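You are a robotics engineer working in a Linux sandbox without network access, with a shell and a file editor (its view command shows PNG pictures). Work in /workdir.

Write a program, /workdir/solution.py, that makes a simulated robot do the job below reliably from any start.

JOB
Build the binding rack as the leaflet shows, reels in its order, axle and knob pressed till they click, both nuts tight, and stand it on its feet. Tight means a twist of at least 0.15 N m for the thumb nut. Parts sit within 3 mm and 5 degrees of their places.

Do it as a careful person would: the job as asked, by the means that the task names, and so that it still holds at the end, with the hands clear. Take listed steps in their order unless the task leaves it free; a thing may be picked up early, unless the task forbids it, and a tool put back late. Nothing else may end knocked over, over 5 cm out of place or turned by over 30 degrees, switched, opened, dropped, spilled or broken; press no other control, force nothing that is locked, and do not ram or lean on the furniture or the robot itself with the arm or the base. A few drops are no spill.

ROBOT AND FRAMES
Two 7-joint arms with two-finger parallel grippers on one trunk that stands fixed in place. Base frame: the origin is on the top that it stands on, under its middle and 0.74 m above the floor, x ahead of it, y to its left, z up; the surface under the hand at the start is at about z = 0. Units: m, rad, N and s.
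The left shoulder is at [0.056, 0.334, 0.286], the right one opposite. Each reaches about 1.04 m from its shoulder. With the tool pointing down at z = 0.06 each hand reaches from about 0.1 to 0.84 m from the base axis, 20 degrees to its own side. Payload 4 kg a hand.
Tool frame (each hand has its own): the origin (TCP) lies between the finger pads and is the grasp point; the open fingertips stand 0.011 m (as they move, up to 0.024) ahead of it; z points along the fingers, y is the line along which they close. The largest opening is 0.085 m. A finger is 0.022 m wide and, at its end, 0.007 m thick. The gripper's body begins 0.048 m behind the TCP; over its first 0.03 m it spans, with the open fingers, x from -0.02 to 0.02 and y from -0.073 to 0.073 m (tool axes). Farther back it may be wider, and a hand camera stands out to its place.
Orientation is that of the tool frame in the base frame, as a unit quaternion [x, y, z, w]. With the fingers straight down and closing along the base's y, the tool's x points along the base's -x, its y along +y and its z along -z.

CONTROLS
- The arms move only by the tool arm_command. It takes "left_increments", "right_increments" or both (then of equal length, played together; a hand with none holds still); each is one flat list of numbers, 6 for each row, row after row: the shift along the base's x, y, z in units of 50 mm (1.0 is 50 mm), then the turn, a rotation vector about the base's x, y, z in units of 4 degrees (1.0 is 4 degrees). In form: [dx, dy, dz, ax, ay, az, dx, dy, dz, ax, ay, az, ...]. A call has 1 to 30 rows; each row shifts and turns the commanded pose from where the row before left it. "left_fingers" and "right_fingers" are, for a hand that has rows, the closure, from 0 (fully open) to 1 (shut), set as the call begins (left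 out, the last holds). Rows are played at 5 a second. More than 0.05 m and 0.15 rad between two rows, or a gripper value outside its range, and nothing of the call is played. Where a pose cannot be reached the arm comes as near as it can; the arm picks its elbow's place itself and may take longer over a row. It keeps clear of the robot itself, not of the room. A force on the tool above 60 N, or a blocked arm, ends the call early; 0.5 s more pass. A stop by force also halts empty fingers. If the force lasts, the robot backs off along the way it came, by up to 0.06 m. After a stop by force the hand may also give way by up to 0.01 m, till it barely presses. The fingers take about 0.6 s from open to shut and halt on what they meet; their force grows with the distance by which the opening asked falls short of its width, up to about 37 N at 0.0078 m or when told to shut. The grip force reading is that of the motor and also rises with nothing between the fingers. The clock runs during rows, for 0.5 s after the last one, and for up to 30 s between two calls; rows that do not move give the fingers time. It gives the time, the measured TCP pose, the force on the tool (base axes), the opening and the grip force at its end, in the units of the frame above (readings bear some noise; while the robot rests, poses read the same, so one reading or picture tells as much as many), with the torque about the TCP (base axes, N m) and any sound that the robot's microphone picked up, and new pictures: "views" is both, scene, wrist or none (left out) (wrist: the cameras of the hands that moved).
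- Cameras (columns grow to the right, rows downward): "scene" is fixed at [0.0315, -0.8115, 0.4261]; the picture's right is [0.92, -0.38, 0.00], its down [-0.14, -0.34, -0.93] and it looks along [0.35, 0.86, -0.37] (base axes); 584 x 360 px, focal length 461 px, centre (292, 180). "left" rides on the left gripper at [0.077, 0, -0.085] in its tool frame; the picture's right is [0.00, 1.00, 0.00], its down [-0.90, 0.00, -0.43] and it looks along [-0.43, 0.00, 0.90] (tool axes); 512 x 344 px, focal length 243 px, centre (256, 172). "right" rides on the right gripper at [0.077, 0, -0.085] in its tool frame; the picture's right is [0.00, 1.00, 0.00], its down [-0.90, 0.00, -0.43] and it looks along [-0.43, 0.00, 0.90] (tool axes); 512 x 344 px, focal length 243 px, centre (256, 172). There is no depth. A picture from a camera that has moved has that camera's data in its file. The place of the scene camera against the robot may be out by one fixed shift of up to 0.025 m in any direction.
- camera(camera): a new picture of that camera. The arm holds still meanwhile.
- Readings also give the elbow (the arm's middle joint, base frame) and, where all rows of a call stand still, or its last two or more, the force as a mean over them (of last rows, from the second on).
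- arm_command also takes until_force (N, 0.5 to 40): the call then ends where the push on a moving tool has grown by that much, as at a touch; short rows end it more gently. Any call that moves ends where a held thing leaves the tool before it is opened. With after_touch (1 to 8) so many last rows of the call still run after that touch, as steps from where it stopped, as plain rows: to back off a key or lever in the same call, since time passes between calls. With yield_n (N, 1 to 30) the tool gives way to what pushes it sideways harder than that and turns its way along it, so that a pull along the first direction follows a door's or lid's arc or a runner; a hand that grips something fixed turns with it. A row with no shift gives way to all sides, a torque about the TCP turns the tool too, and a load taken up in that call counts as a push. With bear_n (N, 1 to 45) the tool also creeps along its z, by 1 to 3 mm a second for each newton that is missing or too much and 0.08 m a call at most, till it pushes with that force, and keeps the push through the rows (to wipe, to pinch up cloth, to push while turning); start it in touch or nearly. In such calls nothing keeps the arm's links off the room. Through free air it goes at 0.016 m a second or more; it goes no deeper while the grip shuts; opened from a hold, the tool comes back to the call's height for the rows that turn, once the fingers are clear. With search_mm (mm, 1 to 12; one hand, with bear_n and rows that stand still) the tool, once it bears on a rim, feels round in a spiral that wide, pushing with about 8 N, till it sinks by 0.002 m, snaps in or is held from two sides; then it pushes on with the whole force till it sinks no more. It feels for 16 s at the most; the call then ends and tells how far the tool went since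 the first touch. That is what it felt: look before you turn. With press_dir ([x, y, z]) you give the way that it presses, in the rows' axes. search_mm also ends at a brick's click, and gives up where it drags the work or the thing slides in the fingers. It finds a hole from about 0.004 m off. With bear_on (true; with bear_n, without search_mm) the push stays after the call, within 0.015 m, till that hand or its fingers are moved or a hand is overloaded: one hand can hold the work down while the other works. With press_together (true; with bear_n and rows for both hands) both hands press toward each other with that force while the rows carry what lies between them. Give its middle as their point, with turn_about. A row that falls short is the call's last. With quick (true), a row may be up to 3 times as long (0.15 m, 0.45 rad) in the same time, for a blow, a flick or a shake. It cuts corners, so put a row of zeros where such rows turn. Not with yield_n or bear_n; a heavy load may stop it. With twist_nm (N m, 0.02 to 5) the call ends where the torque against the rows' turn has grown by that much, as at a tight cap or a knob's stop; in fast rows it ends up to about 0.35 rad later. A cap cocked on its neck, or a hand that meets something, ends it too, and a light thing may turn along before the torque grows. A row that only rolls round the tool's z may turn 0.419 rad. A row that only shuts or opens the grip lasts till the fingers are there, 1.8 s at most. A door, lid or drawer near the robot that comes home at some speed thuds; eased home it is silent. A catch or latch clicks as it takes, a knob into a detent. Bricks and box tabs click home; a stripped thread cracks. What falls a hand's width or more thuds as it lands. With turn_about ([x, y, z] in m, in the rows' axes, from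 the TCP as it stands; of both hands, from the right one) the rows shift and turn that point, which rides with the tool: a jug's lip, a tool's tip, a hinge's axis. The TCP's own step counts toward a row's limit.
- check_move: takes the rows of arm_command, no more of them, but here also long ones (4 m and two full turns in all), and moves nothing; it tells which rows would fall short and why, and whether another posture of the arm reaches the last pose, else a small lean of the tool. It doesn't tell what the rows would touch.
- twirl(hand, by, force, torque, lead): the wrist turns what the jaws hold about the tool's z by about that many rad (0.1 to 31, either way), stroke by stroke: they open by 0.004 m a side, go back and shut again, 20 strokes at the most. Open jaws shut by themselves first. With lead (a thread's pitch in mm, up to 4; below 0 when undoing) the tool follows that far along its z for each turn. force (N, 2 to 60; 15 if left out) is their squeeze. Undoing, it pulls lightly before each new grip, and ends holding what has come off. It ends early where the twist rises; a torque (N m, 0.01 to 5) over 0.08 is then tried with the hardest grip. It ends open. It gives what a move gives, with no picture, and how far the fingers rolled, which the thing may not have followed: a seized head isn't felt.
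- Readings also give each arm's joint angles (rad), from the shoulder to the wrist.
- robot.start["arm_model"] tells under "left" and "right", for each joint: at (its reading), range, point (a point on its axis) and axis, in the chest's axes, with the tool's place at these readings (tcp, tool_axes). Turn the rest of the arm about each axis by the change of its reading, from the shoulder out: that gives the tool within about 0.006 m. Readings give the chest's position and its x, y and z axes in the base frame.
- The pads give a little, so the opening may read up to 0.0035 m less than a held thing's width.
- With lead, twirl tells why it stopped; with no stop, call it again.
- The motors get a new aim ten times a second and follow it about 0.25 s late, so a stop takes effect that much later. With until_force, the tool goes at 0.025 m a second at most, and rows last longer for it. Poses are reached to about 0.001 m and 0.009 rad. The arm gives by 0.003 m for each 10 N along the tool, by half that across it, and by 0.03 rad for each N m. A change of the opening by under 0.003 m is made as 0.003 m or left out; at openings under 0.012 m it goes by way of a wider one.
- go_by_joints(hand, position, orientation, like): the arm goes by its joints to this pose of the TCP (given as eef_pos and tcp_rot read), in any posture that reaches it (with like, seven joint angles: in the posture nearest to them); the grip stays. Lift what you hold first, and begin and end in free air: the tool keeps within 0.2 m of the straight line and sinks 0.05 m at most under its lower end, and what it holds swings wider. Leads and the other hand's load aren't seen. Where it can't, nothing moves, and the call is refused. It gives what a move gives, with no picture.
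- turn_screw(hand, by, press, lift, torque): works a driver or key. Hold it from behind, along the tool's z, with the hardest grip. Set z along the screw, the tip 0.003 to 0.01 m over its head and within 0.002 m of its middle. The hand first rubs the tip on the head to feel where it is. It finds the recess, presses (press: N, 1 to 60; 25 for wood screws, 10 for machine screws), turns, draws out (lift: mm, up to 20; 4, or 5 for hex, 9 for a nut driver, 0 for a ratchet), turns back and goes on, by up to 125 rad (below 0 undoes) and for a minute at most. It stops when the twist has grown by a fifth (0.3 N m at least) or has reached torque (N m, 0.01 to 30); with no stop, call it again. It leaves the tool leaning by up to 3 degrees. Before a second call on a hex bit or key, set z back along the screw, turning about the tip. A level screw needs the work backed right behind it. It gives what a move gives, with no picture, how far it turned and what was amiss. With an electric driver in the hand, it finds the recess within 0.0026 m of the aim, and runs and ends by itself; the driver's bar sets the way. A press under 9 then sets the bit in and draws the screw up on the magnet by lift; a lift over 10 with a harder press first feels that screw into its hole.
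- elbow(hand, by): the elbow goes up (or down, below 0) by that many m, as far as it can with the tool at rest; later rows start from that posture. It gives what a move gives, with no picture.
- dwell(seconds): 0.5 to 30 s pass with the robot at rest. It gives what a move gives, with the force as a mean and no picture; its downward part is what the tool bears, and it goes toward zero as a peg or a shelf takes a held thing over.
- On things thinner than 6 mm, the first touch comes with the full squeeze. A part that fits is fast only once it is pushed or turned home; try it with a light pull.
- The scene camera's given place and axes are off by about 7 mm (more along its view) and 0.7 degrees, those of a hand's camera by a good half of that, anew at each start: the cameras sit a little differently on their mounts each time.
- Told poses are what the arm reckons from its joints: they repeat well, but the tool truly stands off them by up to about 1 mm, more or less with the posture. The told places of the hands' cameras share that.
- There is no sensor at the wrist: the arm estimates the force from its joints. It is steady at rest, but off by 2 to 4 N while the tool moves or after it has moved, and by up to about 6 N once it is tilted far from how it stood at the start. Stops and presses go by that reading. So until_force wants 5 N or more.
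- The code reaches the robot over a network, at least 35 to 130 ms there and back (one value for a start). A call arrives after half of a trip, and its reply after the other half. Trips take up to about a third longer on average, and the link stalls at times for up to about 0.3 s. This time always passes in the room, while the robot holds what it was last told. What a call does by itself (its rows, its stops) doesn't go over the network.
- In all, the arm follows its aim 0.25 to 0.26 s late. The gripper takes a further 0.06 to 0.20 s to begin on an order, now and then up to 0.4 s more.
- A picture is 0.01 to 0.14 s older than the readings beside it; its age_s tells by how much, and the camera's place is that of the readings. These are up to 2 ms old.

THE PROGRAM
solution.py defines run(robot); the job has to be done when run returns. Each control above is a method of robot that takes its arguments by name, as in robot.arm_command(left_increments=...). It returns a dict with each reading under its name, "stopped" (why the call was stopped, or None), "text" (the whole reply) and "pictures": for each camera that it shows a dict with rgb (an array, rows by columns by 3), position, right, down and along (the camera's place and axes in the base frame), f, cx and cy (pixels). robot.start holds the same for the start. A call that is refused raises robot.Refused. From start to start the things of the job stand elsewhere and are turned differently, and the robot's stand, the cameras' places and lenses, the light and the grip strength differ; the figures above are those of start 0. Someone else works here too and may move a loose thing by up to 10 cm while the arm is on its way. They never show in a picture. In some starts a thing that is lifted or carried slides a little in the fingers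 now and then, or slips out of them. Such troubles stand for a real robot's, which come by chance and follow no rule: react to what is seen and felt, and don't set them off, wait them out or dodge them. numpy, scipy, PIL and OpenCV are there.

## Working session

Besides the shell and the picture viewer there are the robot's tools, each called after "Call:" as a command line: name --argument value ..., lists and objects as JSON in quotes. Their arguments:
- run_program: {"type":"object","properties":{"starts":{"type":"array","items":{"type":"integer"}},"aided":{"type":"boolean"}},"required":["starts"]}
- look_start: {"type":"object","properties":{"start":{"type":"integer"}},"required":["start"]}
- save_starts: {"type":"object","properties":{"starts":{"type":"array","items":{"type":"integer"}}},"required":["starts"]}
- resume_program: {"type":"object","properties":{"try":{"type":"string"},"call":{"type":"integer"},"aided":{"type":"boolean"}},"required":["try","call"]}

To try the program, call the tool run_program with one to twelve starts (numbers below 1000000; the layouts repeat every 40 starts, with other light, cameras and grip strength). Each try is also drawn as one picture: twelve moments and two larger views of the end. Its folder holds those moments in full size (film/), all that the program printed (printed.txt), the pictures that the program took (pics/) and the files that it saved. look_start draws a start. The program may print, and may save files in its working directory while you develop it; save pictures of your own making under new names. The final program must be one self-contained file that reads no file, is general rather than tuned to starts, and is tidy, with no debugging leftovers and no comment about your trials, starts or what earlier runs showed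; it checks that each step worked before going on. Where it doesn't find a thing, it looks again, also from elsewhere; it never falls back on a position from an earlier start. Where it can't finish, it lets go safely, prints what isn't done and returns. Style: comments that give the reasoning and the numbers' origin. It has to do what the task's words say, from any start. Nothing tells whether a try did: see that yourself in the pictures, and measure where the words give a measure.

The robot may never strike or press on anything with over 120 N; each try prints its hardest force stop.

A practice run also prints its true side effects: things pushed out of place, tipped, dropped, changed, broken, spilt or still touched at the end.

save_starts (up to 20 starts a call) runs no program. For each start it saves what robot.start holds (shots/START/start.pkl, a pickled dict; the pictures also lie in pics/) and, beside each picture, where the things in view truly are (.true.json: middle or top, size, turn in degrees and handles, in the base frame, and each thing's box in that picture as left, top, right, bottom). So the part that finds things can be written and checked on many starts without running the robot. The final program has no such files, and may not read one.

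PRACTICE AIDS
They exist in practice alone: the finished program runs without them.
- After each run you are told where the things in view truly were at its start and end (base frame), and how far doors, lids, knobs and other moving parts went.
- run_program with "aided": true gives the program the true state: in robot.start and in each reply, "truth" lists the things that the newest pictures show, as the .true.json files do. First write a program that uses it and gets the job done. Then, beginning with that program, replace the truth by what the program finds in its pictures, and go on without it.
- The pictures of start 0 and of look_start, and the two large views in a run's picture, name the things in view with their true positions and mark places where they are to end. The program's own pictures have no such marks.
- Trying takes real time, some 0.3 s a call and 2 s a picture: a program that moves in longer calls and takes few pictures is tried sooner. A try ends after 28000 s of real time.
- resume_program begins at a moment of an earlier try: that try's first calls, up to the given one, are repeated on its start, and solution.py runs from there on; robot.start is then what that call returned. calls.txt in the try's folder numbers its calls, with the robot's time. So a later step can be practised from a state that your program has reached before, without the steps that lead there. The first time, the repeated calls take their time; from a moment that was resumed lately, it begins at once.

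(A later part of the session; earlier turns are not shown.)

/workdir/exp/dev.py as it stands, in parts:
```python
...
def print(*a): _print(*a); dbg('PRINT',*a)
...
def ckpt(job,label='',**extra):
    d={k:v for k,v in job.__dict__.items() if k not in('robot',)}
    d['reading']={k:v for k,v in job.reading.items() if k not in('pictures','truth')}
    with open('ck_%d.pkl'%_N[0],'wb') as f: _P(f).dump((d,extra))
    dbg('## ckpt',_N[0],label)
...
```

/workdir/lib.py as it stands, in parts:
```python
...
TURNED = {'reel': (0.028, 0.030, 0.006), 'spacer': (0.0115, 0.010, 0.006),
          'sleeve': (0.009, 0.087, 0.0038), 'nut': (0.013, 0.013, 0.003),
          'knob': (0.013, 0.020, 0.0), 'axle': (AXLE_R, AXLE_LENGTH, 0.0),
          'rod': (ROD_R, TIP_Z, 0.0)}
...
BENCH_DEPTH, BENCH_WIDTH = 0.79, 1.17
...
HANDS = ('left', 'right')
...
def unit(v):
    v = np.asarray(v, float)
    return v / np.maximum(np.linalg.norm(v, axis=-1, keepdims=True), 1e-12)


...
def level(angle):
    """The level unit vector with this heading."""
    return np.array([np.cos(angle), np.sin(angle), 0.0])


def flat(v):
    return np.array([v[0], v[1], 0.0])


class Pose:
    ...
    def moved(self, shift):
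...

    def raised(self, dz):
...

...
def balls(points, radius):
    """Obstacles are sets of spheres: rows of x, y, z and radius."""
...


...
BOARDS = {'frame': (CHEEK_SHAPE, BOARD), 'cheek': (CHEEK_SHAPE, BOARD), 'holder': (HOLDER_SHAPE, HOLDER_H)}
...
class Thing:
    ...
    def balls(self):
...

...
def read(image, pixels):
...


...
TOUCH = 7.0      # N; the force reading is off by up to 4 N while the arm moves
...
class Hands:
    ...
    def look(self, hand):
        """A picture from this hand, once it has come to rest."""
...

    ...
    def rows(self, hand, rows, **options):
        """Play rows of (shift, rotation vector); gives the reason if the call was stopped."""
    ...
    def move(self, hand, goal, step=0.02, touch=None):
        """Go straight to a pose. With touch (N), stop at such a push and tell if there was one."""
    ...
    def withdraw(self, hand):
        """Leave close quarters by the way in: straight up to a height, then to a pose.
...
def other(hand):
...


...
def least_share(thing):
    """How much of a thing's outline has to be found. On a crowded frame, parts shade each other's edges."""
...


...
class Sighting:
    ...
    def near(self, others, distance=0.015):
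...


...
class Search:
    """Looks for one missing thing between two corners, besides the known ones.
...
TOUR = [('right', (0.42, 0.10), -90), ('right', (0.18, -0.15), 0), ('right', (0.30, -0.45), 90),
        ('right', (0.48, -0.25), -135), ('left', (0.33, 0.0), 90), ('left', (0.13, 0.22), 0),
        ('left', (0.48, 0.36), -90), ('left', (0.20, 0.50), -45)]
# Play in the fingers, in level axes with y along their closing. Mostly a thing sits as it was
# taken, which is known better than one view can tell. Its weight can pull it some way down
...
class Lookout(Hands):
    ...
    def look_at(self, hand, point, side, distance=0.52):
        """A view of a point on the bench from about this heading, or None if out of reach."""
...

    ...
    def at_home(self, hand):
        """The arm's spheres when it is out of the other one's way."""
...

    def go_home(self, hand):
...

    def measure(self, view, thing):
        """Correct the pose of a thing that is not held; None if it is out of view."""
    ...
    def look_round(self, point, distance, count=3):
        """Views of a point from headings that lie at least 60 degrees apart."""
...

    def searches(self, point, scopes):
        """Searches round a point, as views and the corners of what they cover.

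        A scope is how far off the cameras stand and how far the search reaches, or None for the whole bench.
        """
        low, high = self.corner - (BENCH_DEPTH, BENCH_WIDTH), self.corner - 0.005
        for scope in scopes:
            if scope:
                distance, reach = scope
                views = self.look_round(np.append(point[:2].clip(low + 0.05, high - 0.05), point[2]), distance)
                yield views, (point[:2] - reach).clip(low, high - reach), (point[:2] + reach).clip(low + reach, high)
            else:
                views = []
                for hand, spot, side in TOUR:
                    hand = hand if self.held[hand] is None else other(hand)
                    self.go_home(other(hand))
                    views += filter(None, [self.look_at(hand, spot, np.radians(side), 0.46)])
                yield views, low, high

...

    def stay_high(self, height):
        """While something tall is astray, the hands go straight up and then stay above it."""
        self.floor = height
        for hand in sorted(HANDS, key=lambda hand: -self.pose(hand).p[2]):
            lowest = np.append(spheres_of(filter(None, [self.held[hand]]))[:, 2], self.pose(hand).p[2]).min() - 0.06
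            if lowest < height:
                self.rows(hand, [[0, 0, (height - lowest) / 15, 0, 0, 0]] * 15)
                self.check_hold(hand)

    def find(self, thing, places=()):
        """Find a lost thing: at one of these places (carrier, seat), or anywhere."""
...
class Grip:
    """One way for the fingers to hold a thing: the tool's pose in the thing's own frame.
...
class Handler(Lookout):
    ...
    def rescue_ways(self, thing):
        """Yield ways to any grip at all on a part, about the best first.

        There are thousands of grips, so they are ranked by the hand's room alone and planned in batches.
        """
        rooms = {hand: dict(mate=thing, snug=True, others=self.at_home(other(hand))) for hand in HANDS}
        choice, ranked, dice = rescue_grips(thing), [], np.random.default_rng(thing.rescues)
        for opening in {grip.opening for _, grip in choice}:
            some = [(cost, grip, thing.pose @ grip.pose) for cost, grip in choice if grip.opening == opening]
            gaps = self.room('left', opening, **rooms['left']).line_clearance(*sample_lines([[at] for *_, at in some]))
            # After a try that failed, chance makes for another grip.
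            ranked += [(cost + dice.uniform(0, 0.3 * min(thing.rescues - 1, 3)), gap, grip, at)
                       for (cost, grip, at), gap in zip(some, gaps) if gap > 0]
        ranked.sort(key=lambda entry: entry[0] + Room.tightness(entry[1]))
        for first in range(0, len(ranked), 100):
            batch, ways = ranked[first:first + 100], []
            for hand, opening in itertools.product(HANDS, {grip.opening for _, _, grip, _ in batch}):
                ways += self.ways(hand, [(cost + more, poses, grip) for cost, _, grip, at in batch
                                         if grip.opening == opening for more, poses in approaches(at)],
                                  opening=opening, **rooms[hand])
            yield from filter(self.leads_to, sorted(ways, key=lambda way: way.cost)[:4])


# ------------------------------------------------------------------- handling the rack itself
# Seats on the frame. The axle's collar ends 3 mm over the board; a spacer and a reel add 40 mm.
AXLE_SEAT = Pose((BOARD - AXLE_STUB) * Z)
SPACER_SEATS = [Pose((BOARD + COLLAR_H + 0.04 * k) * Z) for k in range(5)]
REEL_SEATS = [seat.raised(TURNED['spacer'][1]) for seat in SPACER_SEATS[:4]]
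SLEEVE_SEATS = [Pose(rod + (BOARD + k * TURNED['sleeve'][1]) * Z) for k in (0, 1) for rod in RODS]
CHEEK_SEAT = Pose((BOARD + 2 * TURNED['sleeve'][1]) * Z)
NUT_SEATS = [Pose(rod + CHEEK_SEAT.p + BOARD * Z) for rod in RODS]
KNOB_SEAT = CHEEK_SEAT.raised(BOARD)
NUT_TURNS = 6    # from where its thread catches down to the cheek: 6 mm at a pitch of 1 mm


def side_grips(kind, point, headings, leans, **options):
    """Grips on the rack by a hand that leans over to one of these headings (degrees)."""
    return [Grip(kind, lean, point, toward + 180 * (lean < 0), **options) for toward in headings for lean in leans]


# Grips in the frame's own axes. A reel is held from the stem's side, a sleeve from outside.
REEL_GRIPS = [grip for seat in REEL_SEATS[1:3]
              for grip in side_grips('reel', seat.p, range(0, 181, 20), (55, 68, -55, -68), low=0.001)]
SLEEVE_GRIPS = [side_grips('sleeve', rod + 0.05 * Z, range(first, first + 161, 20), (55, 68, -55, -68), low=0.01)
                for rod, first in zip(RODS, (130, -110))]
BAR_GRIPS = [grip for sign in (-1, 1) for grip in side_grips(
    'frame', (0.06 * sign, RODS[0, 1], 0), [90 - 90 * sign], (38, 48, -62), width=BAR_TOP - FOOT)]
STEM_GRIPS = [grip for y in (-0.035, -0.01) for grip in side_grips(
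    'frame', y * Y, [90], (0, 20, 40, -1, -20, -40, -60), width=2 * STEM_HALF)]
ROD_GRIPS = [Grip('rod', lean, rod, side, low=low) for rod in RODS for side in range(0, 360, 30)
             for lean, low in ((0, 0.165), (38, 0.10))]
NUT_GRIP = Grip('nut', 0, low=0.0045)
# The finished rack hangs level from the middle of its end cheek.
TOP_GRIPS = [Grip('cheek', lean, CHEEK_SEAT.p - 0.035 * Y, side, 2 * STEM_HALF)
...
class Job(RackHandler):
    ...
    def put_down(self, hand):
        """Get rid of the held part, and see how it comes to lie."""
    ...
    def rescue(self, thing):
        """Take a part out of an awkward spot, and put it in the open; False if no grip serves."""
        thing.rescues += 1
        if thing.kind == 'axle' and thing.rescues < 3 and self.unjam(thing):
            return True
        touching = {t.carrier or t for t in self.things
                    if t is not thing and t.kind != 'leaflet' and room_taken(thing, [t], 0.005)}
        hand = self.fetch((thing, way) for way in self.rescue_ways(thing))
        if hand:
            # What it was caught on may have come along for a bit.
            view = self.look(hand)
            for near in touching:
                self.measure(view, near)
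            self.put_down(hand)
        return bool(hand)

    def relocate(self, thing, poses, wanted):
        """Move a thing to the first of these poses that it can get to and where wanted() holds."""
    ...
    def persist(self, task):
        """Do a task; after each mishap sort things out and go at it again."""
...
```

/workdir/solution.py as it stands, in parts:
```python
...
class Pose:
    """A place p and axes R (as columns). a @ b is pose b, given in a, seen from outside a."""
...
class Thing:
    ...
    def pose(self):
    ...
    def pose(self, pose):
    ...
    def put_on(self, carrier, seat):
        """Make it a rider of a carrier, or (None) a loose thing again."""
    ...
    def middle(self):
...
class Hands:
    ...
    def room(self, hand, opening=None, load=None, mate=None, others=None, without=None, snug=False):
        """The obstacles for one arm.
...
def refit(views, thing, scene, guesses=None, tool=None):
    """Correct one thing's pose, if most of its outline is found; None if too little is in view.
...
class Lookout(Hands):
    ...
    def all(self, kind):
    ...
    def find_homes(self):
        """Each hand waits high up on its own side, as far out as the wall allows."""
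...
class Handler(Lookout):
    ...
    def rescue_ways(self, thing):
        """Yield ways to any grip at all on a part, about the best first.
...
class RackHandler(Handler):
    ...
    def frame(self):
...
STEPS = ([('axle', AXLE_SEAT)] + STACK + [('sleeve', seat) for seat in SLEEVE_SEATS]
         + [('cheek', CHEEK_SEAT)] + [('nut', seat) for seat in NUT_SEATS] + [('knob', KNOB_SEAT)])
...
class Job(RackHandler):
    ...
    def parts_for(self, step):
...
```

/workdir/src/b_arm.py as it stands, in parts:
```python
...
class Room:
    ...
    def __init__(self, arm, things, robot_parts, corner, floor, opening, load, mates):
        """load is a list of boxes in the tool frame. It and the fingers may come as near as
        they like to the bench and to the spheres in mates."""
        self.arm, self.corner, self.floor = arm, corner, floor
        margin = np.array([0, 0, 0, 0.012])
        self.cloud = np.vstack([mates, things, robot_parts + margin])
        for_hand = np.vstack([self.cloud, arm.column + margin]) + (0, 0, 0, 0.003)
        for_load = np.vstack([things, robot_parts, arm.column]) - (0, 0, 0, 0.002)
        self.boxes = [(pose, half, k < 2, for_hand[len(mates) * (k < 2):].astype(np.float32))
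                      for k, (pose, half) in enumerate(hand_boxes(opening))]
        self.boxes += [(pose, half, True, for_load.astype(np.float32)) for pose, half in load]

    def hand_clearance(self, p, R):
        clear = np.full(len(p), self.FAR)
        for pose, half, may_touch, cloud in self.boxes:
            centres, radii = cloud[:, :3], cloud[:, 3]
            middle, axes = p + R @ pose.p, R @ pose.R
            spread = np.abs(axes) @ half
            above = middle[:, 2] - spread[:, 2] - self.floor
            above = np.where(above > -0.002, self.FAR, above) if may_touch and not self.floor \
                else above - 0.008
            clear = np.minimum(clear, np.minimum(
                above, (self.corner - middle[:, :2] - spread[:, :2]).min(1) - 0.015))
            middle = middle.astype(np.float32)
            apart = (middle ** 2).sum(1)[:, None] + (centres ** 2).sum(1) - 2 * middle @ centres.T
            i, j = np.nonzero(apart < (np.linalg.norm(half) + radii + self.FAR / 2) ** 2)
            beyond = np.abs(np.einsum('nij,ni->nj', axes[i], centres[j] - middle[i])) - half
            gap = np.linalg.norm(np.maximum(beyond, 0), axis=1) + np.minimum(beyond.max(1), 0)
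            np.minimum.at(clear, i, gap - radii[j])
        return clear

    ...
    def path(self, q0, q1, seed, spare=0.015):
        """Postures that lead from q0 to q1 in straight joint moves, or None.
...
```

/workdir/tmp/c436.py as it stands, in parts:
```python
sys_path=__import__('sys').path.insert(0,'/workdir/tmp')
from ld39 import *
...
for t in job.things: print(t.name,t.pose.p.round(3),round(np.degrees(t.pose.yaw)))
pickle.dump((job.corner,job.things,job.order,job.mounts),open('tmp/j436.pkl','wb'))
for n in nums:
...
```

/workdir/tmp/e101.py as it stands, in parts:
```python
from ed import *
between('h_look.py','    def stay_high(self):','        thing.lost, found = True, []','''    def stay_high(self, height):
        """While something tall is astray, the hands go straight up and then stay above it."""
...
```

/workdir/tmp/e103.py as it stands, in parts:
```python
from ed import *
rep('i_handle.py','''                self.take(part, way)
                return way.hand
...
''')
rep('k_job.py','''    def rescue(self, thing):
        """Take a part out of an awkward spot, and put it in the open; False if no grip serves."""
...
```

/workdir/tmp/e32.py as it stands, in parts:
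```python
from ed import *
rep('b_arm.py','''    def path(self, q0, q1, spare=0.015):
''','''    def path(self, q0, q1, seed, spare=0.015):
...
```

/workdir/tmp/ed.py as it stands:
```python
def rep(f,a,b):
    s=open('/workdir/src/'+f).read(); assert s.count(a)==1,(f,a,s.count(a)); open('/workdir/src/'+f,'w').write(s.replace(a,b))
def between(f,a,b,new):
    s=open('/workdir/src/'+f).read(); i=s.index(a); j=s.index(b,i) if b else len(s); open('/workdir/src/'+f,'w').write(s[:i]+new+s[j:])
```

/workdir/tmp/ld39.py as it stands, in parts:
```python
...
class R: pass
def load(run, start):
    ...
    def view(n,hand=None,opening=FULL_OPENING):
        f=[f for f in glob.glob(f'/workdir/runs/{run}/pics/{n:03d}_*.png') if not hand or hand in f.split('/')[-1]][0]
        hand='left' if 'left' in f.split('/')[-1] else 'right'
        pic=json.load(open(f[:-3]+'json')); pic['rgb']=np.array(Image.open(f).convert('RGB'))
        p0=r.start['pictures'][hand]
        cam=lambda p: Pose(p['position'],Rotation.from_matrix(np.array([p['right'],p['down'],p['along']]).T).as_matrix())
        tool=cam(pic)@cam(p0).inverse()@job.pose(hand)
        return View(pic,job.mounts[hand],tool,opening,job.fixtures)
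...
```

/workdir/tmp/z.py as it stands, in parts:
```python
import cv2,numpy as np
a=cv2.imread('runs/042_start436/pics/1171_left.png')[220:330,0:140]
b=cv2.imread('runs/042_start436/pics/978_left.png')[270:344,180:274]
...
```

```bash
cd /workdir && cat > tmp/p50.py <<'E'
import sys; sys.path.insert(0,'/workdir/tmp')
from ed import *
rep('b_arm.py','''        self.arm, self.corner, self.floor = arm, corner, floor
''','''        self.arm, self.corner, self.floor = arm, corner, floor
        # The hand keeps 15 mm off the walls, unless a mate lies closer and so shows that there is room.
        self.farthest = (mates[:, :2] + mates[:, 3:] - 0.004).max(0, initial=0).clip(corner - 0.015, corner + 0.005)
''')
rep('b_arm.py','''            clear = np.minimum(clear, np.minimum(
                above, (self.corner - middle[:, :2] - spread[:, :2]).min(1) - 0.015))
''','''            clear = np.minimum(clear, np.minimum(above, (self.farthest - middle[:, :2] - spread[:, :2]).min(1)))
''')
E
./py tmp/p50.py && ./build.sh && cp final_v2.py solution.py && cat > tmp/c436b.py <<'E'
sys_path=__import__('sys').path.insert(0,'/workdir/tmp')
from ld39 import *
import time
job,view,nums=load('042_start436',436)
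for k in range(15):
    p=job.parts_for(k)[0]; p.put_on(job.frame,STEPS[k][1])
job.done=15; job.find_homes()
vs=[view(n) for n in (578,584,587,591,618,638)]
print(refit(vs,job.frame,job.things),job.frame.pose.p,np.degrees(job.frame.pose.yaw))
print(refit([view(n) for n in (638,644,647)],job.all('holder')[0],job.things))
d={k:v for k,v in job.__dict__.items() if k!='robot'}; d['reading']={k:v for k,v in job.reading.items() if k!='pictures'}
pickle.dump(d,open('tmp/j436.pkl','wb'))
nut=job.all('nut')[0]
for p in [(0.698,0.636),(0.5,0.636),(0.3,0.636),(0.741,0.636),(0.72,0.636),(0.72,0.615),(0.741,0.4),(0.741,-0.4),(0.741,-0.1),(0.1,0.636),(0.0,0.5)]:
    nut.pose=Pose((*p,0)); nut.rescues=1; t=time.time()
    w=next(job.rescue_ways(nut),None)
    print(p,w and (w.hand,round(w.cost,2),round(np.degrees(w.tag.lean)),w.poses[-1].R[:,2].round(2)),round(time.time()-t,1))
E
./py tmp/c436b.py; cat build.sh; ls tmp/*.sh *.sh 2>/dev/null; grep -l "_STATE" tmp/*.py *.sh *.py 2>/dev/null
```

```text
True [ 2.95785964e-01  9.95935746e-02 -1.26657722e-06] -173.74867117195848
True
(0.698, 0.636) None 0.2
(0.5, 0.636) None 0.2
(0.3, 0.636) None 0.2
(0.741, 0.636) None 0.2
(0.72, 0.636) None 0.2
(0.72, 0.615) None 0.2
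(0.741, 0.4) None 0.2
(0.741, -0.4) None 0.2
(0.741, -0.1) None 0.2
(0.1, 0.636) None 0.2
(0.0, 0.5) ('left', np.float64(2.69), 18, array([ 0.27, -0.15, -0.95])) 0.8
#!/bin/bash
# build.sh [extra files]: library + extras -> solution.py ; library alone -> lib.py
cd /workdir; cat src/*.py > lib.py; cat lib.py "$@" > solution.py
build.sh
chk.sh
ctx.sh
resume.sh
tmp/state.py
resume.sh
```

```bash
cd /workdir && cat > tmp/p51.py <<'E'
import sys; sys.path.insert(0,'/workdir/tmp')
from ed import *
rep('i_handle.py','''            yield from filter(self.leads_to, sorted(ways, key=lambda way: way.cost)[:4])
''','''            yield from filter(self.leads_to, sorted(ways, key=lambda way: way.cost)[:4])

    def drag_ways(self, thing):
        """Ways for shut fingertips to come to 12 mm before a part's top and 6 mm over it, and to go back level."""
        top, options = (thing.balls() @ (0, 0, 1, 1)).max(), []
        for side, lean in itertools.product(range(0, 360, 10), (-55, -45)):
            out = -level(np.radians(side))
            grip = Grip(thing.kind, lean, flat(thing.middle) + 0.019 * out, side, 0.001, top + 0.005)
            grip.opening, end = 0, grip.pose.moved(0.08 * out)
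            options.append((-20 * (self.corner - end.p[:2]).min(), [end.raised(0.06), grip.pose, end], grip))
        ways = [way for hand in HANDS for way in self.ways(
            hand, options, opening=0, mate=thing, others=self.at_home(other(hand)))]
        return filter(self.leads_to, sorted(ways, key=lambda way: way.cost)[:6])

    def drag(self, thing):
        """Pull a part away from the wall by pressing on its top; False if the fingers cannot get there."""
        way = next(filter(self.approach, self.drag_ways(thing)), None)
        if not way:
            return False
        hand, (start, near, end), middle = way.hand, way.poses, thing.middle
        self.measure(self.look(hand), thing)
        self.way_out[hand] = 0, near.p[2] + 0.01, start
        out = unit(end.p - near.p)
        self.move(hand, near.moved(0.01 * out))
        # The fingers' ends are thinner than the planner takes them to be, so the rest goes by touch.
        if self.move(hand, near.moved(thing.middle - middle - 0.012 * out), step=0.003, touch=TOUCH):
            self.move(hand, self.pose(hand).moved(0.002 * out))
        self.move(hand, self.pose(hand).raised(-0.011), step=0.002, touch=TOUCH)
        self.rows(hand, [[0, 0, -0.0015, 0, 0, 0]] + [[*0.005 * out, 0, 0, 0]] * 18)
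        self.withdraw(hand)
        self.find(thing)
        return True
''')
rep('k_job.py','''            self.put_down(hand)
        return bool(hand)
''','''            self.put_down(hand)
            return True
        return thing.kind in TURNED and (thing.middle[:2] > self.corner - 0.08).any() and self.drag(thing)
''')
rep('k_job.py','''and put it in the open; False if no grip serves."""''','''and put it in the open; False if nothing serves."""''')
between('h_look.py','    def searches(self, point, scopes):','    def stay_high(','''    def searches(self, scopes):
        """Searches, as views and the corners of what they cover.

        A scope is a point, how far off it the cameras stand and how far the search reaches,
        or None for the whole bench.
        """
        low, high = self.corner - (BENCH_DEPTH, BENCH_WIDTH), self.corner - 0.005
        for scope in scopes:
            if scope:
                point, distance, reach = scope
                views = self.look_round(np.append(point[:2].clip(low + 0.05, high - 0.05), point[2]), distance)
                yield views, (point[:2] - reach).clip(low, high - reach), (point[:2] + reach).clip(low + reach, high)
            else:
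                views = []
                for hand, spot, side in TOUR:
                    hand = hand if self.held[hand] is None else other(hand)
                    self.go_home(other(hand))
                    views += filter(None, [self.look_at(hand, spot, np.radians(side), 0.46)])
                yield views, low, high

    def sightings(self, thing, places):
        """Yield sightings of a lost thing from ever wider searches, and last from along the walls.

        Shadows and corners can pass for a small part, so all but the clearest are rated anew from close by.
        """
        def search(scopes, hints=()):
            for views, low, high in self.searches(scopes):
                known = [t for t in self.things if not t.lost and t.carrier is not thing]
                yield Search(views, low, high, thing, known, self.fixtures).sightings(places, hints) if views else []

        close, seen = (0.34, 0.17) if thing.kind in (*BOARDS, 'axle') else (0.22, 0.09), []
        last = np.append(thing.middle[:2], max([0.02] + [0.6 * seat.p[2] for carrier, seat in places if carrier]))
        walls = sorted((np.append(self.corner - spot, 0) for spot in WALL_SPOTS), key=lambda p: np.linalg.norm(p - last))
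        scopes = [(last, 0.34, 0.17), (last, 0.5, 0.4), None] + [(spot, 0.38, 0.22) for spot in walls]
        for wide, sightings in enumerate(search(scopes)):
            for far in sightings[:3]:
                if not wide and not far.askew and far.score > least_share(thing) + 0.33:
                    yield far
                elif not far.near(seen):
                    seen.append(far)
                    yield from next(search([(far.middle, *close)], [far] * (not far.carrier)))[:1]

''')
rep('h_look.py','''# Play in the fingers, in level axes''','''# Points along the walls, where rolling parts end up, counted from the corner.
WALL_SPOTS = [(0.48, 0.1), (0.12, 0.12), (0.1, 0.55), (0.1, 0.97)]
# Play in the fingers, in level axes''')
E
cat tmp/ed.py; ./py tmp/p51.py && ./build.sh && cp final_v2.py solution.py; grep -n -B2 -A3 "def stay_high" src/h_look.py; grep -n -A12 "^def tool_axes" src/a_head.py; cat resume.sh tmp/state.py
cat > tmp/c436c.py <<'E'
import sys; sys.path.insert(0,'/workdir')
from lib import *
import time,pickle
job=Job.__new__(Job); job.__dict__.update(pickle.load(open('tmp/j436.pkl','rb')))
nut=job.all('nut')[0]
for p in [(0.698,0.636),(0.5,0.636),(0.3,0.636),(0.741,0.636),(0.72,0.636),(0.72,0.615),(0.741,0.4),(0.741,-0.4),(0.741,-0.1),(0.1,0.636)]:
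    nut.pose=Pose((*p,0)); nut.rescues=1; t=time.time()
    w=next(job.drag_ways(nut),None)
    print(p,w and (w.hand,round(w.cost,2),round(np.degrees(w.tag.lean)),w.poses[-1].R[:,2].round(2),(w.poses[2].p-w.poses[1].p).round(3)),round(time.time()-t,1))
E
./py tmp/c436c.py
```

```text
def rep(f,a,b):
    s=open('/workdir/src/'+f).read(); assert s.count(a)==1,(f,a,s.count(a)); open('/workdir/src/'+f,'w').write(s.replace(a,b))
def between(f,a,b,new):
    s=open('/workdir/src/'+f).read(); i=s.index(a); j=s.index(b,i) if b else len(s); open('/workdir/src/'+f,'w').write(s[:i]+new+s[j:])
168-                    yield from next(search([(far.middle, *close)], [far] * (not far.carrier)))[:1]
169-
170:    def stay_high(self, height):
171-        """While something tall is astray, the hands go straight up and then stay above it."""
172-        self.floor = height
173-        for hand in sorted(HANDS, key=lambda hand: -self.pose(hand).p[2]):
153:def tool_axes(side, lean=0.0):
154-    """Fingers down, camera on the given heading, the hand leaning over to the camera's side."""
155-    return turn(Z, side) @ turn(Y, lean) @ np.diag([1.0, -1.0, -1.0])
156-
157-
158-def line(a, b, spacing):
159-    a, b = np.asarray(a, float), np.asarray(b, float)
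160-    return np.linspace(a, b, max(2, int(np.ceil(np.linalg.norm(b - a) / spacing)) + 1))
161-
162-
163-def balls(points, radius):
164-    """Obstacles are sets of spheres: rows of x, y, z and radius."""
165-    points = np.asarray(points, float).reshape(-1, 3)
#!/bin/bash
# usage: resume.sh RUN CALL [experiment.py]
python - "$1" "$2" <<'P' > tmp/state.py
import sys,zlib,base64
print('_STATE=(%s,%r)'%(sys.argv[2],base64.b64encode(zlib.compress(open('runs/%s/ck_%s.pkl'%(sys.argv[1],sys.argv[2]),'rb').read()))))
P
./build.sh exp/dev.py tmp/state.py $3
_STATE=(813,b'eJztWXdUFNf+X6UJotHE2KNr7IkCSweVqxKdCIpgiRjl4bIMzC7LLmyJgobEIBqSiRoZe8MYfWoQG2KJMohiF7FgQRQEG8HeIpGYd+802FlW1t85vz/eOW8O3Jmdz7d/v/c79858a7t4s4uEOb6m+pEOOlwerdTEUswPvUGbkIBHUyGkrQGfYaDCu9pIJAZ/qczDy9dF5qTGYwyROB4TmaDV+0unuLm4D5AOdHORufvBC3j28vOIYIkMioRIndbAEPl6ezNknn5+zNnNjaGGJ44Y/Wl1ChxSy1zcEMYQePOytLpEIwKRKm+G1ZMV5MtRxOqU0Gxd5HRltIHwRwTuXn6mEKfA08uFA1RapcYglWti1bieUezu5YVkoxHJdpcNkMpcvGWerK0+6OTn48OA7h686bg6Sjud8VLm4e7HBMGdPXt7evpFOOmUsYQoZB7erBAvNx9GNqTz5Qkbhs3PnfXSw9edC5uMP/PkDQIH5TDWQxKZi4cgjw8dtEvGOMLY5iYoNI+cp5uHCONUQBEcIAodkwmuEnyZOHl5eqHgeXl6sDq90S8fb9Z+maePEBcuekiCjI27B8Piw4ZXymjSS+VqtXa6VC41GHUaqTxKazRIDQQuNWi16r56abJUGwOFeELtqMA8YKHBCCkIXG+QwqgrDUqthgmBGxc/NyYU7r5efjyZfAbjCV9+7BAxgGOSiW/wdyMiKLKZgcKGLvaNQQfp3HCGUBFUPwycWI6OFRidn57Zd9wEOQaOKJ4Mk07JxzlqLucsdU3uiHUn81MxuvzR6p0DW3+B0dOixpx/srkOA9wFTrYymTQs32N2RterA1UezIGTLRtMIoaYPpJ8E8tuNxMDv3IXdA57gZPvm88nCgMr0uZlXF/6UoSy6rGhI58xmsi2ZvOKte15O0Y6Bm7yoVg8277XddcuGKiFHr2+G4+BWVktZH2qkzDwKJABMfoMct+2E042mGisvEPNb0jO7emAAfqryCtbf1uLgVvr7cb36VAAQ2My31jyotGuqTODemJ0xeA19+kdUzBQdiLtsVb5mUBukoEHPxO67dJCjL4CT0dWbsToUC4D/AVOtjadfizjVT7yFVwu6Oen0XEGJrrhbGSpD/R7UbBgan8M7HEakrD+shMGhBx80MjUhEn49RePVa3zKsQwlwWwj1VPvm8+R9ms5/z9DBbXKYw+xpUWuIkUD0nEwCvk6YYqDOzNMBxQpfyFgToU/I4ZGF1QfHvasHQfWEYNpiwrcP7esJq0bnsxuqQbuuqOgTvMLIjBSZd3m72MvKFtDqX7BB/dhOW3ZHLQA8bZdBIzZBIJH97O3pU1XQMHYuA8m2FYKvWzGdGazAyBj7/ATaSZ0ZnCZnQ4biRt5bp4PfPgtEX+UqTNMF08FdZ/NnPPPoFxnyLba4zxCUkukQqtDneJN6oNSrlOJ0+iSOdIHa7QavQGnVFhoDIo0o6hpEgHTTRLkkEFS9KowGZR1DxqHNUvuFmwQ7DNXIrwJu2iDUkJOGJqHuNLpX/P4jZks8FUSEhI0D/wYIZgiYGKSg/ctLdbWk3Y3mww5cKBqnYflYAd9P01gwccAfeqX9Cvc7PBhKWtbow1loCeQTNTXUefBxcdDrRV52SD2KSHRrqsBHwxO/9V8OFysKoX9XMGpB8sDZhz21ACvi3UXqJW3wGPB7ZKIeH9tLNT4ps7l4D32+84v23UAxB6Nih60qFskPP19aX7WpSAqZ5ejhu+eAykr8tSvqWzgUZ38VKqXQmY2+vE1VDbZ4CC5sLAogwSXoQvcp/wN3V+OHRH0ujxmHZNn37v6Z/OdJanC3T+EeCR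eXUT8LupbWmPOecc95+xp197B79BeMD9yDPJr9rR4/3s6tDvS+2v1ti36QiiSQfbZWvu54VtmB6Abe1G7+oxksG3x8Uf6brICUx3jmP4V8eVhW7ybw1kkus36PvOoHZTQU+fqGcBvaZ0YPSz7qBSp0jbUK0eF8qjWUIjDtqkMe51nJbTOd/m92zwQeCPh4fZlwC6x6y5U4JesOKajWuMkw/N52sz2/8NVdP7r+euvdqrA/3X/piV5146A7lXPFHTqwNo7VfM4Em3b6WP2/As4Epi5uFlEC+Kdd+9buOzgNze7QXTjVGknV4Zq2k0GaytvnzouTOw9sz40kJPaI3qaFz3lmCIS5cvUUaAnRF1QYrwIO31CrlaroNTghge2OL60Oj+fz0sBdRcKI20hV0Sp4gEhCSMfDFd1f0ijxByTTSHkLu7vLhadIFD7BVatTFe04hhrYNtmVgPz28mkYit4yuuuo+sRVbXLUCMz2k1dhuFLwNvxzdZxFnvdzbBv9cifrv442u1KXlNyC+wiF/8FO9UGV7YhP7jFnHPR74jMN2pJuwrsogHT57re6mwuAn7zzeJrzoi3a4jdghlzjzeKMKVm5+E+9vaDy+0yrtz/hRpCc1306kfbtkbA7ta6eUtdVkzSmheGRHxwbkvYDfFJnWNS75ZQm+flJtcUlAOjq8cvs72YDa4OdS4yhvS58wrDv4QdVPX2BEB+7JBVNQ2tzZtSmjD3R153T9/ADIvzLLpfSAbJN64knS5VQl95dHP3ZrBbrqwJHLXB7BfYBdA1p+OJfQr1zWzPuS6KYH9HxopWD5s0sqnF17n5Sw/a9JI23TxuXyqfF/A5QeV2WOpFvTj0wTC6aJFK4iK151pZfC3TKNc8OzU6ooqR7p6zNNblzVd6BnNt1fuT30V4FRejXA6JWtBZvenXemcgarXiP6LvtO/Dp7wPr2kjAj/kHakN7/2T3lveE9aeXJ+LaJnPAkhxvLpGWe5X2T2wgbFwkeRg3d47jinEvqblvtG7BnFNk9i8tta592Sf14iZa6JhYtjpX3B8yX5L19kOYI/iZyc/tK+dOSKS08Qfjqo8sGSkT1B6DeHZiZudwQZE2u3jYa/g2rJ2vrWSUxrsmmKm6K4iZr9ZnyIbbpX8oXZsFcSGrbNjSjs3e71A641Egb25qttGyuvfsR1RWIGe3OVZtWqK3xDJGZZ2Ql53ZY6IY9b6oSmuHknNPXNvBOa8pt3Qh631AlN5Zt3Qh631AlN9Zt3Qh631AlN7TPvhDxuqROKc98UbtoJjaR9vNaIFq5omrmY59yeLTW3M7PCv1E8CaUDkhdPwB/9CwR1Bgt3X4oHP4wrHV+eFg8StneTd/w7AgwqfuQ7uiCVLcFUy/IKFs7NVUkUAP/F6aIWDwJuWwxgwRg9bfPz1K6aS2oQ+0T66Y/zDaAVfmCj3bokZirANTiBq6NZU0m7CQR6k8WvsGzjlPDRDk8abRT7ONcadejVlkYeDxcDZ0kHBVxlK3Hmnh6Xw+5vTXupuRb3Se3aE6BbmXw0sSCfritTLDy8JN+K9hLexrk26mo52L5ofvzSQzXg6oMOjm65MrB49vEFcw/V0Eu2Djo6CuKedarBN8J04F7y7MOHt2qAe+svr0b0jaaVt+Y+/aN+ZWavU8KFE9rpwP2HVm+g0kk7uT4Onw4vHOKVekKeoIf7B/SKT68w4sy1PdqE4dGUsKEhHdiNZHT9Nh92rtQQFFktH1mr4iL5td3X9DAPIPmkdMvD313pI0MGbe6gXGNFXLJtjtuchX7VbjNip/voQOueTpFhoUZ6294+dn18dKCVy3u3b8K2W6I/7tdvFgGC8uJPTR5upCVOUsUPWQS95l7ikFLuGYGMt8rc8MHbF17qmgYk09ZezHdzpo/7vpC0SlhphbmlDiVzJgRXg/s9PptcmR0G/NvmjL62vIpeXbfBfl5FEFji9v3RN9CcL0cuKL3RCqMxeUSvMojvWLGgulN/Z1BxeRwxMbia5uebw3R5UiTcFbOxDmGCb29ApczsYolTvDdFpIMal8eocVipxSHEOVVr2HWJ8yHEBas8XvdeUMeTLW+AvDd4yClyF71EGRtw8OIYummPO887PjXrzSMgXx9cvFexCByy3RP3/SfjgWOHXmu3KRbRK9r2OrEV4osWTh1xdreU3tB8oCzcYzxtW1b1fty9LkC5P5h8U/9crIygiFvpxO104k6whLgL/+8J9UhUh0CKBi7b6nBcDf0lbXSwSIlzZAt4lrI3zzcktIvRMfOaiUzvd4rMkcKDFUcjz4NPT+bMlgefB5KhPWu/274hoOnINM+tOJx28BHosXMs6TwyH+y2+3y2bn5y3uxdzG/6zW4Wl3x/z2vIneS8xD9K2xyr+Srgm0MUsbN1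SsC/0R7dJDIm+YYbYTXvkg/jkqonOl0g7cZPGBHqRoU1EUwMzGFfK5kG1V6fIFegbRMjebC5ZJkVkpdt/W3txJVDjFGqboizXjwr0JJoDytELxl3cLB3W08To1VSRippn4SjF0qoFFqyl3w1mKjxtEJNliql9trH50zVvNV4LyukLu1lGD//2ZhGjbc14HI1Mt0RXTRquLcVKn4rDetU5BD5Dob7WJPQz4o/2PyJW+NRTzDqElAtwqizl40a72tN1JnXsJPewXi/d6lG0zpX4/hX/AxSmEi2Z+rcmim0yL//saSNu00NVggGNybWmvmT8SV63i57F7Hu/z/WWjMlGxNL2ikIHI/jwmtoRLI1s/AX+awupWGdTSXbaIz8Uy6pEbmW5uHQQPVLh13Oi5Hc+uVMg0AkCYFoTKyluTc0UBX9XfgP6xmxXZlvFcYo3MrewhWxNblrrCGR9mghJjTrOe/0ZHPsq/z747JroH3n6okfT4BPNknol7fiJlnxZBso29g7eflpsHJhWe87bo/AhcqgzTk+oQFr2N+0N4cHtpLHri0My3tYlT5s8NMJeXTKpvGqLCyvzuzJ9vZnPpMI1Rg06NAQiIZJaPBCgxwNGjSo0BCDhvFoAGgYhQZ/NESgYRYapqNAncZJOwKX66LRKhluAeDit7FXjc3ZcLX5zOny+oQhd0AA80WrinvFGKPWanUNlsx2Wh3KB3xWq3ogTSPQMBYNk+GANGrjcW7/RNpMkifVb0kUaJ3Obq7j5j25X+X6p7DjhvuXBK2e+XJhVWoHnFy1A9t5jnuxdR2cYb42lVmxgP1tdPi95NwawGTon3Lh3Q7/m8OFDXzjx2NuASsnmyW+5fXwUfpRJ1lRBZ0eunn5qE4F9L8Kg+6MfEqAmJeFQQ+TXgFyzNH87Cx/EJjRvuOfznVgxKf7c9tt1nOhT4zE0etZi9KPcdLncdLxo6x0OSfddywrHeOk324o3cYgj6XQcjNV9QtMHBdz1QZUOEyK7Gd9FfNTcYWQolTVZohZmZ+ZqdNu7gwpAtF/ZCVN9K2grc/PmUHfxKzJvANOs2chD/zvM6L7TeRHtQ85ZDGEZOfnCXuwtXSHlV8+6T7wBH1reIspx8IrQfdrz74r3vMK9C1eX/5q5+/gVlrV0ucudeDI/SlXTx0oZKSr8t8q+nkXVnSfFaxo30BW9INSVrTxLCu6jhPdv6aB6GNQdAjaH7WIUc6A29ZGvwhF8C+gMltKJEnMm45VQj3PbJeN3UymwF8pqgOGjGVAjK9gPpluFnCv0H/2uI6kgCd3FvOLcTE/tWT832mZYDCvR8wvxsX8nFzay4J+MS7m5+TSrJ6xgy34L+Bifm9OPq9HzC/GxfwPt7/5OnrvpAO8HjG/GBfze3B+eVvQL8bN+JljFz2ofOxPSzWL6P2jnJt/Oi8XXKtlCMQ4EOMfXRwG/7Za5BfhZvwM/NGvFvlFuBl/+8gnH0Y+WWyRX4Sb8UsZBfEW+UW4GX9HBv8JWOIX4Wb8oQ5G+JdpkV+Em/Hz+bTEL8LN+MUdkKXfB/xyjn+Vt3YFMNxudsJ/UorQNzMiB9QWLqJF+HwBP7oIERQIeAf1ofbqQ0sEvOBFv6kLCgpF/GsEnA5/+mNv+riAE67rDs55+YuAH/gdHadE8jcKOPvCtkjACzfd1I4ntwh46dB/tzKUFov0Zws4oz78vIC3ZY4dAo7WOk6XL4js2yngE5mjRMDzx8hUr67lCPhFe//4zAuXRPbnCvg4xoErAq75Iexw+ca9Al6stFntXXxV5N9+AQ/pci9ndsg1Af/oWGLXY4kHBLyIe6Ka+p8n4EEpO251CL4h4HcQ3C1fwE+6LqmLOlEuis8hAf8VhWd9hYAPkU6+e9KmQMAVJ5CAm6L41eMfM0elgFMB1RkB1YcF/GYyanCVovgeEfDMCyjAVQJ+f2rS0J1FhQLOlG/kLVH8jwo4Uz7dbgt44EzHB71zjgn4jevouC3Kz3EBh8mBGboj4Ox8OiHgsPjhDLjbJH4/DBXCDsDG87iovu8JOOr27bLr7WPaf7s/BHwfQ1/vXyISl1Aj4IfZ+Sjg7IrrvoD/71P9f/en+v99YPzv/8BI2kZrNTgV3Ja0jZHDvfACuOEStuvMVn8h6aBQwy07Hg1B49dw7+XyH/Y0Yjw=')
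(0.698, 0.636) ('left', np.float64(-0.13), -55, array([ 0.41,  0.71, -0.57]), array([-0.04 , -0.069,  0.   ])) 0.2
(0.5, 0.636) ('left', np.float64(-1.35), -45, array([-0.12,  0.7 , -0.71]), array([ 0.014, -0.079,  0.   ])) 0.3
(0.3, 0.636) ('left', np.float64(-0.84), -45, array([-0.12,  0.7 , -0.71]), array([ 0.014, -0.079,  0.   ])) 0.2
(0.741, 0.636) None 0.1
(0.72, 0.636) None 0.1
(0.72, 0.615) None 0.1
(0.741, 0.4) ('left', np.float64(-1.45), -55, array([ 0.82,  0.  , -0.57]), array([-0.08,  0.  ,  0.  ])) 0.2
(0.741, -0.4) ('right', np.float64(-1.51), -55, array([ 0.82,  0.  , -0.57]), array([-0.08,  0.  ,  0.  ])) 0.2
(0.741, -0.1) None 0.1
(0.1, 0.636) ('right', np.float64(2.99), -55, array([-0.28,  0.77, -0.57]), array([ 0.027, -0.075,  0.   ])) 0.1
```

```bash
cd /workdir && sed -i 's/itertools.product(range(0, 360, 10), (-55, -45))/itertools.product(range(0, 360, 15), (-55, -65))/' src/i_handle.py && ./build.sh && ./py tmp/c436c.py && mkdir -p runs/x436 && cat > tmp/mk436.py <<'E'
import os,sys,pickle
os.chdir('/workdir/runs/x436'); sys.path.insert(0,'/workdir')
import lib
d=pickle.load(open('/workdir/tmp/j436.pkl','rb'))
exec(open('/workdir/exp/dev.py').read(),lib.__dict__)
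job=lib.Job.__new__(lib.Job); job.__dict__.update(d)
for k,r in enumerate(job.frame.riders): r.seat=lib.STEPS[k][1]
job.heard['snap']=1; nut=job.all('nut')[0]; nut.lost=True; nut.pose=nut.pose.moved((0.02,-0.005,0.1))
lib._N[0]=480; lib.ckpt(job)
E
./py tmp/mk436.py && cat > exp/w436.py <<'E'
def experiment(job,extra):
    job.reading=job.robot.start
    job.persist(job.install)
E
./resume.sh x436 480 exp/w436.py && ls runs/x436
```

```text
(0.698, 0.636) ('left', np.float64(-0.48), -65, array([ 0.45,  0.78, -0.42]), array([-0.04 , -0.069,  0.   ])) 0.2
(0.5, 0.636) ('left', np.float64(-1.33), -55, array([ 0.  ,  0.82, -0.57]), array([ 0.  , -0.08,  0.  ])) 0.2
(0.3, 0.636) ('left', np.float64(-0.75), -55, array([-0.21,  0.79, -0.57]), array([ 0.021, -0.077,  0.   ])) 0.1
(0.741, 0.636) ('left', np.float64(0.05), -65, array([ 0.64,  0.64, -0.42]), array([-0.057, -0.057,  0.   ])) 0.2
(0.72, 0.636) ('left', np.float64(0.07), -65, array([ 0.64,  0.64, -0.42]), array([-0.057, -0.057,  0.   ])) 0.2
(0.72, 0.615) ('left', np.float64(-0.32), -65, array([ 0.64,  0.64, -0.42]), array([-0.057, -0.057,  0.   ])) 0.2
(0.741, 0.4) ('left', np.float64(-1.45), -55, array([ 0.82,  0.  , -0.57]), array([-0.08,  0.  ,  0.  ])) 0.2
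(0.741, -0.4) ('right', np.float64(-1.51), -55, array([ 0.82,  0.  , -0.57]), array([-0.08,  0.  ,  0.  ])) 0.1
(0.741, -0.1) None 0.1
(0.1, 0.636) ('left', np.float64(0.31), -65, array([-0.64,  0.64, -0.42]), array([ 0.057, -0.057,  0.   ])) 0.2
ck_480.pkl
dev.txt
searches.pkl
```

Call:
resume_program --try "042_start436" --call 480 --aided true

```text
start 436: the program ran to its end; ended at 1104 s after 150 calls; force stops 0; side effects: none; picture: runs/044_start436/film.png
truly, at the start (base frame, m): rack frame middle [0.292, 0.136, 0.107], turned -177.0 degrees; spacer ring middle [0.441, -0.065, 0.005], turned -138.0 degrees; binding reel middle [0.212, -0.162, 0.015], turned -17.0 degrees; spacer ring middle [0.47, -0.204, 0.005], turned 45.0 degrees; binding reel middle [0.415, -0.279, 0.015], turned -12.0 degrees; spacer ring middle [0.408, 0.211, 0.005], turned 88.0 degrees; binding reel middle [0.4, -0.19, 0.015], turned 119.0 degrees; spacer ring middle [0.459, 0.041, 0.005], turned -110.0 degrees; binding reel middle [0.215, -0.259, 0.015], turned 26.0 degrees; rail sleeve middle [0.507, 0.376, 0.06], turned -96.0 degrees; rail sleeve middle [0.502, 0.326, 0.06], turned -96.0 degrees; rail sleeve middle [0.498, 0.276, 0.06], turned -96.0 degrees; rail sleeve middle [0.493, 0.226, 0.06], turned -96.0 degrees; end cheek middle [0.16, 0.524, 0.007], turned -14.0 degrees; reel axle middle [0.513, 0.428, 0.11], turned -96.0 degrees; rail holder middle [0.503, 0.328, 0.02], turned -96.0 degrees
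truly, at the end (base frame, m): rack frame middle [0.292, 0.132, 0.107], turned -174.0 degrees; binding reel middle [0.295, 0.099, 0.042], turned -72.0 degrees; binding reel middle [0.296, 0.099, 0.082], turned -5.0 degrees; binding reel middle [0.296, 0.099, 0.122], turned 119.0 degrees; binding reel middle [0.296, 0.099, 0.161], turned 13.0 degrees; rail sleeve middle [0.339, 0.178, 0.058], turned -165.0 degrees; rail sleeve middle [0.236, 0.167, 0.058], turned -136.0 degrees; rail sleeve middle [0.339, 0.177, 0.145], turned -123.0 degrees; end cheek middle [0.292, 0.132, 0.194], turned -174.0 degrees; reel axle middle [0.295, 0.099, 0.108], turned -144.0 degrees; thumb nut middle [0.339, 0.178, 0.215], turned -139.0 degrees; thumb nut middle [0.698, 0.636, 0.007], turned -177.0 degrees; axle knob middle [0.142, 0.061, 0.01], turned 117.0 degrees; rail holder middle [0.503, 0.328, 0.02], turned -96.0 degrees; rack leaflet middle [0.609, -0.071, 0.133], turned -90.0 degrees
```

```bash
cd /workdir && grep -v -E "^ +[0-9]+ t" runs/044_start436/dev.txt | grep -v OFF | cut -c1-230
```

```text
== find nut [0.212  0.3496 0.1   ] 0
    sightings v484 3 size 0.34 0.52 [0.304 0.192 0.021] t104 A | 0.51 [0.319 0.195 0.06 ] t51 A | 0.48 [0.319 0.196 0.027] t90 A cpu 3
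    sightings v494 3 size 0.18 0.58 [0.294 0.114 0.06 ] t51 A | 0.46 [0.304 0.138 0.022] t65 A cpu 2
    sightings v504 3 size 0.18 0.55 [0.317 0.189 0.027] t90 A | 0.54 [0.334 0.119 0.122] t100 A | 0.51 [0.323 0.114 0.104] t55 A cpu 3
    sightings v514 3 size 0.18 0.64 [0.303 0.116 0.061] t39 A cpu 3
    sightings v523 3 size 0.69  cpu 3
    sightings v534 8 size 1.17 0.62 [0.488 0.337 0.029] t90 A | 0.58 [0.485 0.353 0.027] t76 A cpu 7
    sightings v559 3 size 0.18  cpu 3
    sightings v568 3 size 0.18  cpu 3
    sightings v577 3 size 0.44  cpu 2
    sightings v587 3 size 0.33 0.73 [0.698 0.636 0.006] t0 cpu 1
    sightings v597 1 size 0.13 0.86 [0.698 0.636 0.007] t0 cpu 0
    find -> [0.6977 0.6358 0.0065] tilt 0  None est-true [-0.3 -0.2 -0.5] tilt 0 cpu 36
== take nut [0.1293 0.2606 0.    ] right lean 18 side -75 cost 3.32
    measure v606 nut True 29/0.97 29/0.97 29/0.97 moved [-1.3 -1.  -0. ] turn [-0.  0. -0.] est-true [-0.9 -0.4 -0.5] tilt 0
    measure v609 nut True 29/0.86 29/0.90 29/0.90 moved [-0.1  0.5 -0. ] turn [-0. -0. -0.] est-true [-1.1  0.2 -0.5] tilt 0
## ckpt 618 lower 15
== bring right nut frame [0.3394 0.1786 0.202 ] [ 0. -0.  1.]
    measure_hold v[622] nut None 17/1.00 18/1.00 18/1.00 18/1.00 18/1.00 18/1.00 21/0.10 18/1.00 18/1.00 21/0.10 21/0.10 21/0.10 23/0.17 26/0.27 27/0.33 27/0.33 27/0.33 28/0.25 28/0.25 28/0.25 28/0.25 19/1.00 19/1.00 19/1.00 moved
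    measure v622 frame True 311/0.75 311/0.76 311/0.76 moved [-1.  -0.1 -0. ] turn [-0.   0.   0.1] est-true [-0.8  0.1  0.5] tilt 0 dyaw 0.4
    lower -> nut off seat [-0.1 -0.4  6.5] cpu 0
real 1092 s, cpu 40 s
```

```bash
cd /workdir && ./resume.sh 044_start436 618; head -3 runs/044_start436/calls.txt; tail -2 runs/044_start436/calls.txt
```

```text
1 14.0 s go_by_joints
2 14.8 s arm_command
3 14.9 s camera
629 1102.3 s arm_command
630 1103.9 s arm_command
```

Call:
resume_program --try "044_start436" --call 618 --aided true

```text
start 436: the program ran to its end; ended at 1858 s after 431 calls; force stops 0; side effects: none; picture: runs/045_start436/film.png
truly, at the start (base frame, m): rack frame middle [0.292, 0.136, 0.107], turned -177.0 degrees; spacer ring middle [0.441, -0.065, 0.005], turned -138.0 degrees; binding reel middle [0.212, -0.162, 0.015], turned -17.0 degrees; spacer ring middle [0.47, -0.204, 0.005], turned 45.0 degrees; binding reel middle [0.415, -0.279, 0.015], turned -12.0 degrees; spacer ring middle [0.408, 0.211, 0.005], turned 88.0 degrees; binding reel middle [0.4, -0.19, 0.015], turned 119.0 degrees; spacer ring middle [0.459, 0.041, 0.005], turned -110.0 degrees; binding reel middle [0.215, -0.259, 0.015], turned 26.0 degrees; rail sleeve middle [0.507, 0.376, 0.06], turned -96.0 degrees; rail sleeve middle [0.502, 0.326, 0.06], turned -96.0 degrees; rail sleeve middle [0.498, 0.276, 0.06], turned -96.0 degrees; rail sleeve middle [0.493, 0.226, 0.06], turned -96.0 degrees; end cheek middle [0.16, 0.524, 0.007], turned -14.0 degrees; reel axle middle [0.513, 0.428, 0.11], turned -96.0 degrees; rail holder middle [0.503, 0.328, 0.02], turned -96.0 degrees
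truly, at the end (base frame, m): rack frame middle [0.305, 0.301, 0.059], turned 176.0 degrees; spacer ring middle [0.308, 0.337, 0.091], turned 174.0 degrees; binding reel middle [0.301, 0.236, 0.092], turned -4.0 degrees; spacer ring middle [0.311, 0.377, 0.091], turned -4.0 degrees; binding reel middle [0.304, 0.277, 0.092], turned -4.0 degrees; spacer ring middle [0.305, 0.297, 0.092], turned 176.0 degrees; binding reel middle [0.307, 0.317, 0.091], turned 176.0 degrees; binding reel middle [0.31, 0.357, 0.092], turned -4.0 degrees; spacer ring middle [0.302, 0.256, 0.092], turned -4.0 degrees; rail sleeve middle [0.353, 0.248, 0.018], turned 176.0 degrees; rail sleeve middle [0.25, 0.255, 0.018], turned 176.0 degrees; rail sleeve middle [0.36, 0.335, 0.018], turned 176.0 degrees; rail sleeve middle [0.256, 0.342, 0.018], turned 176.0 degrees; end cheek middle [0.312, 0.389, 0.059], turned 176.0 degrees; reel axle middle [0.306, 0.302, 0.092], turned 176.0 degrees; thumb nut middle [0.364, 0.399, 0.018], turned -4.0 degrees
Mishap: the nut slipped out of the right hand
```

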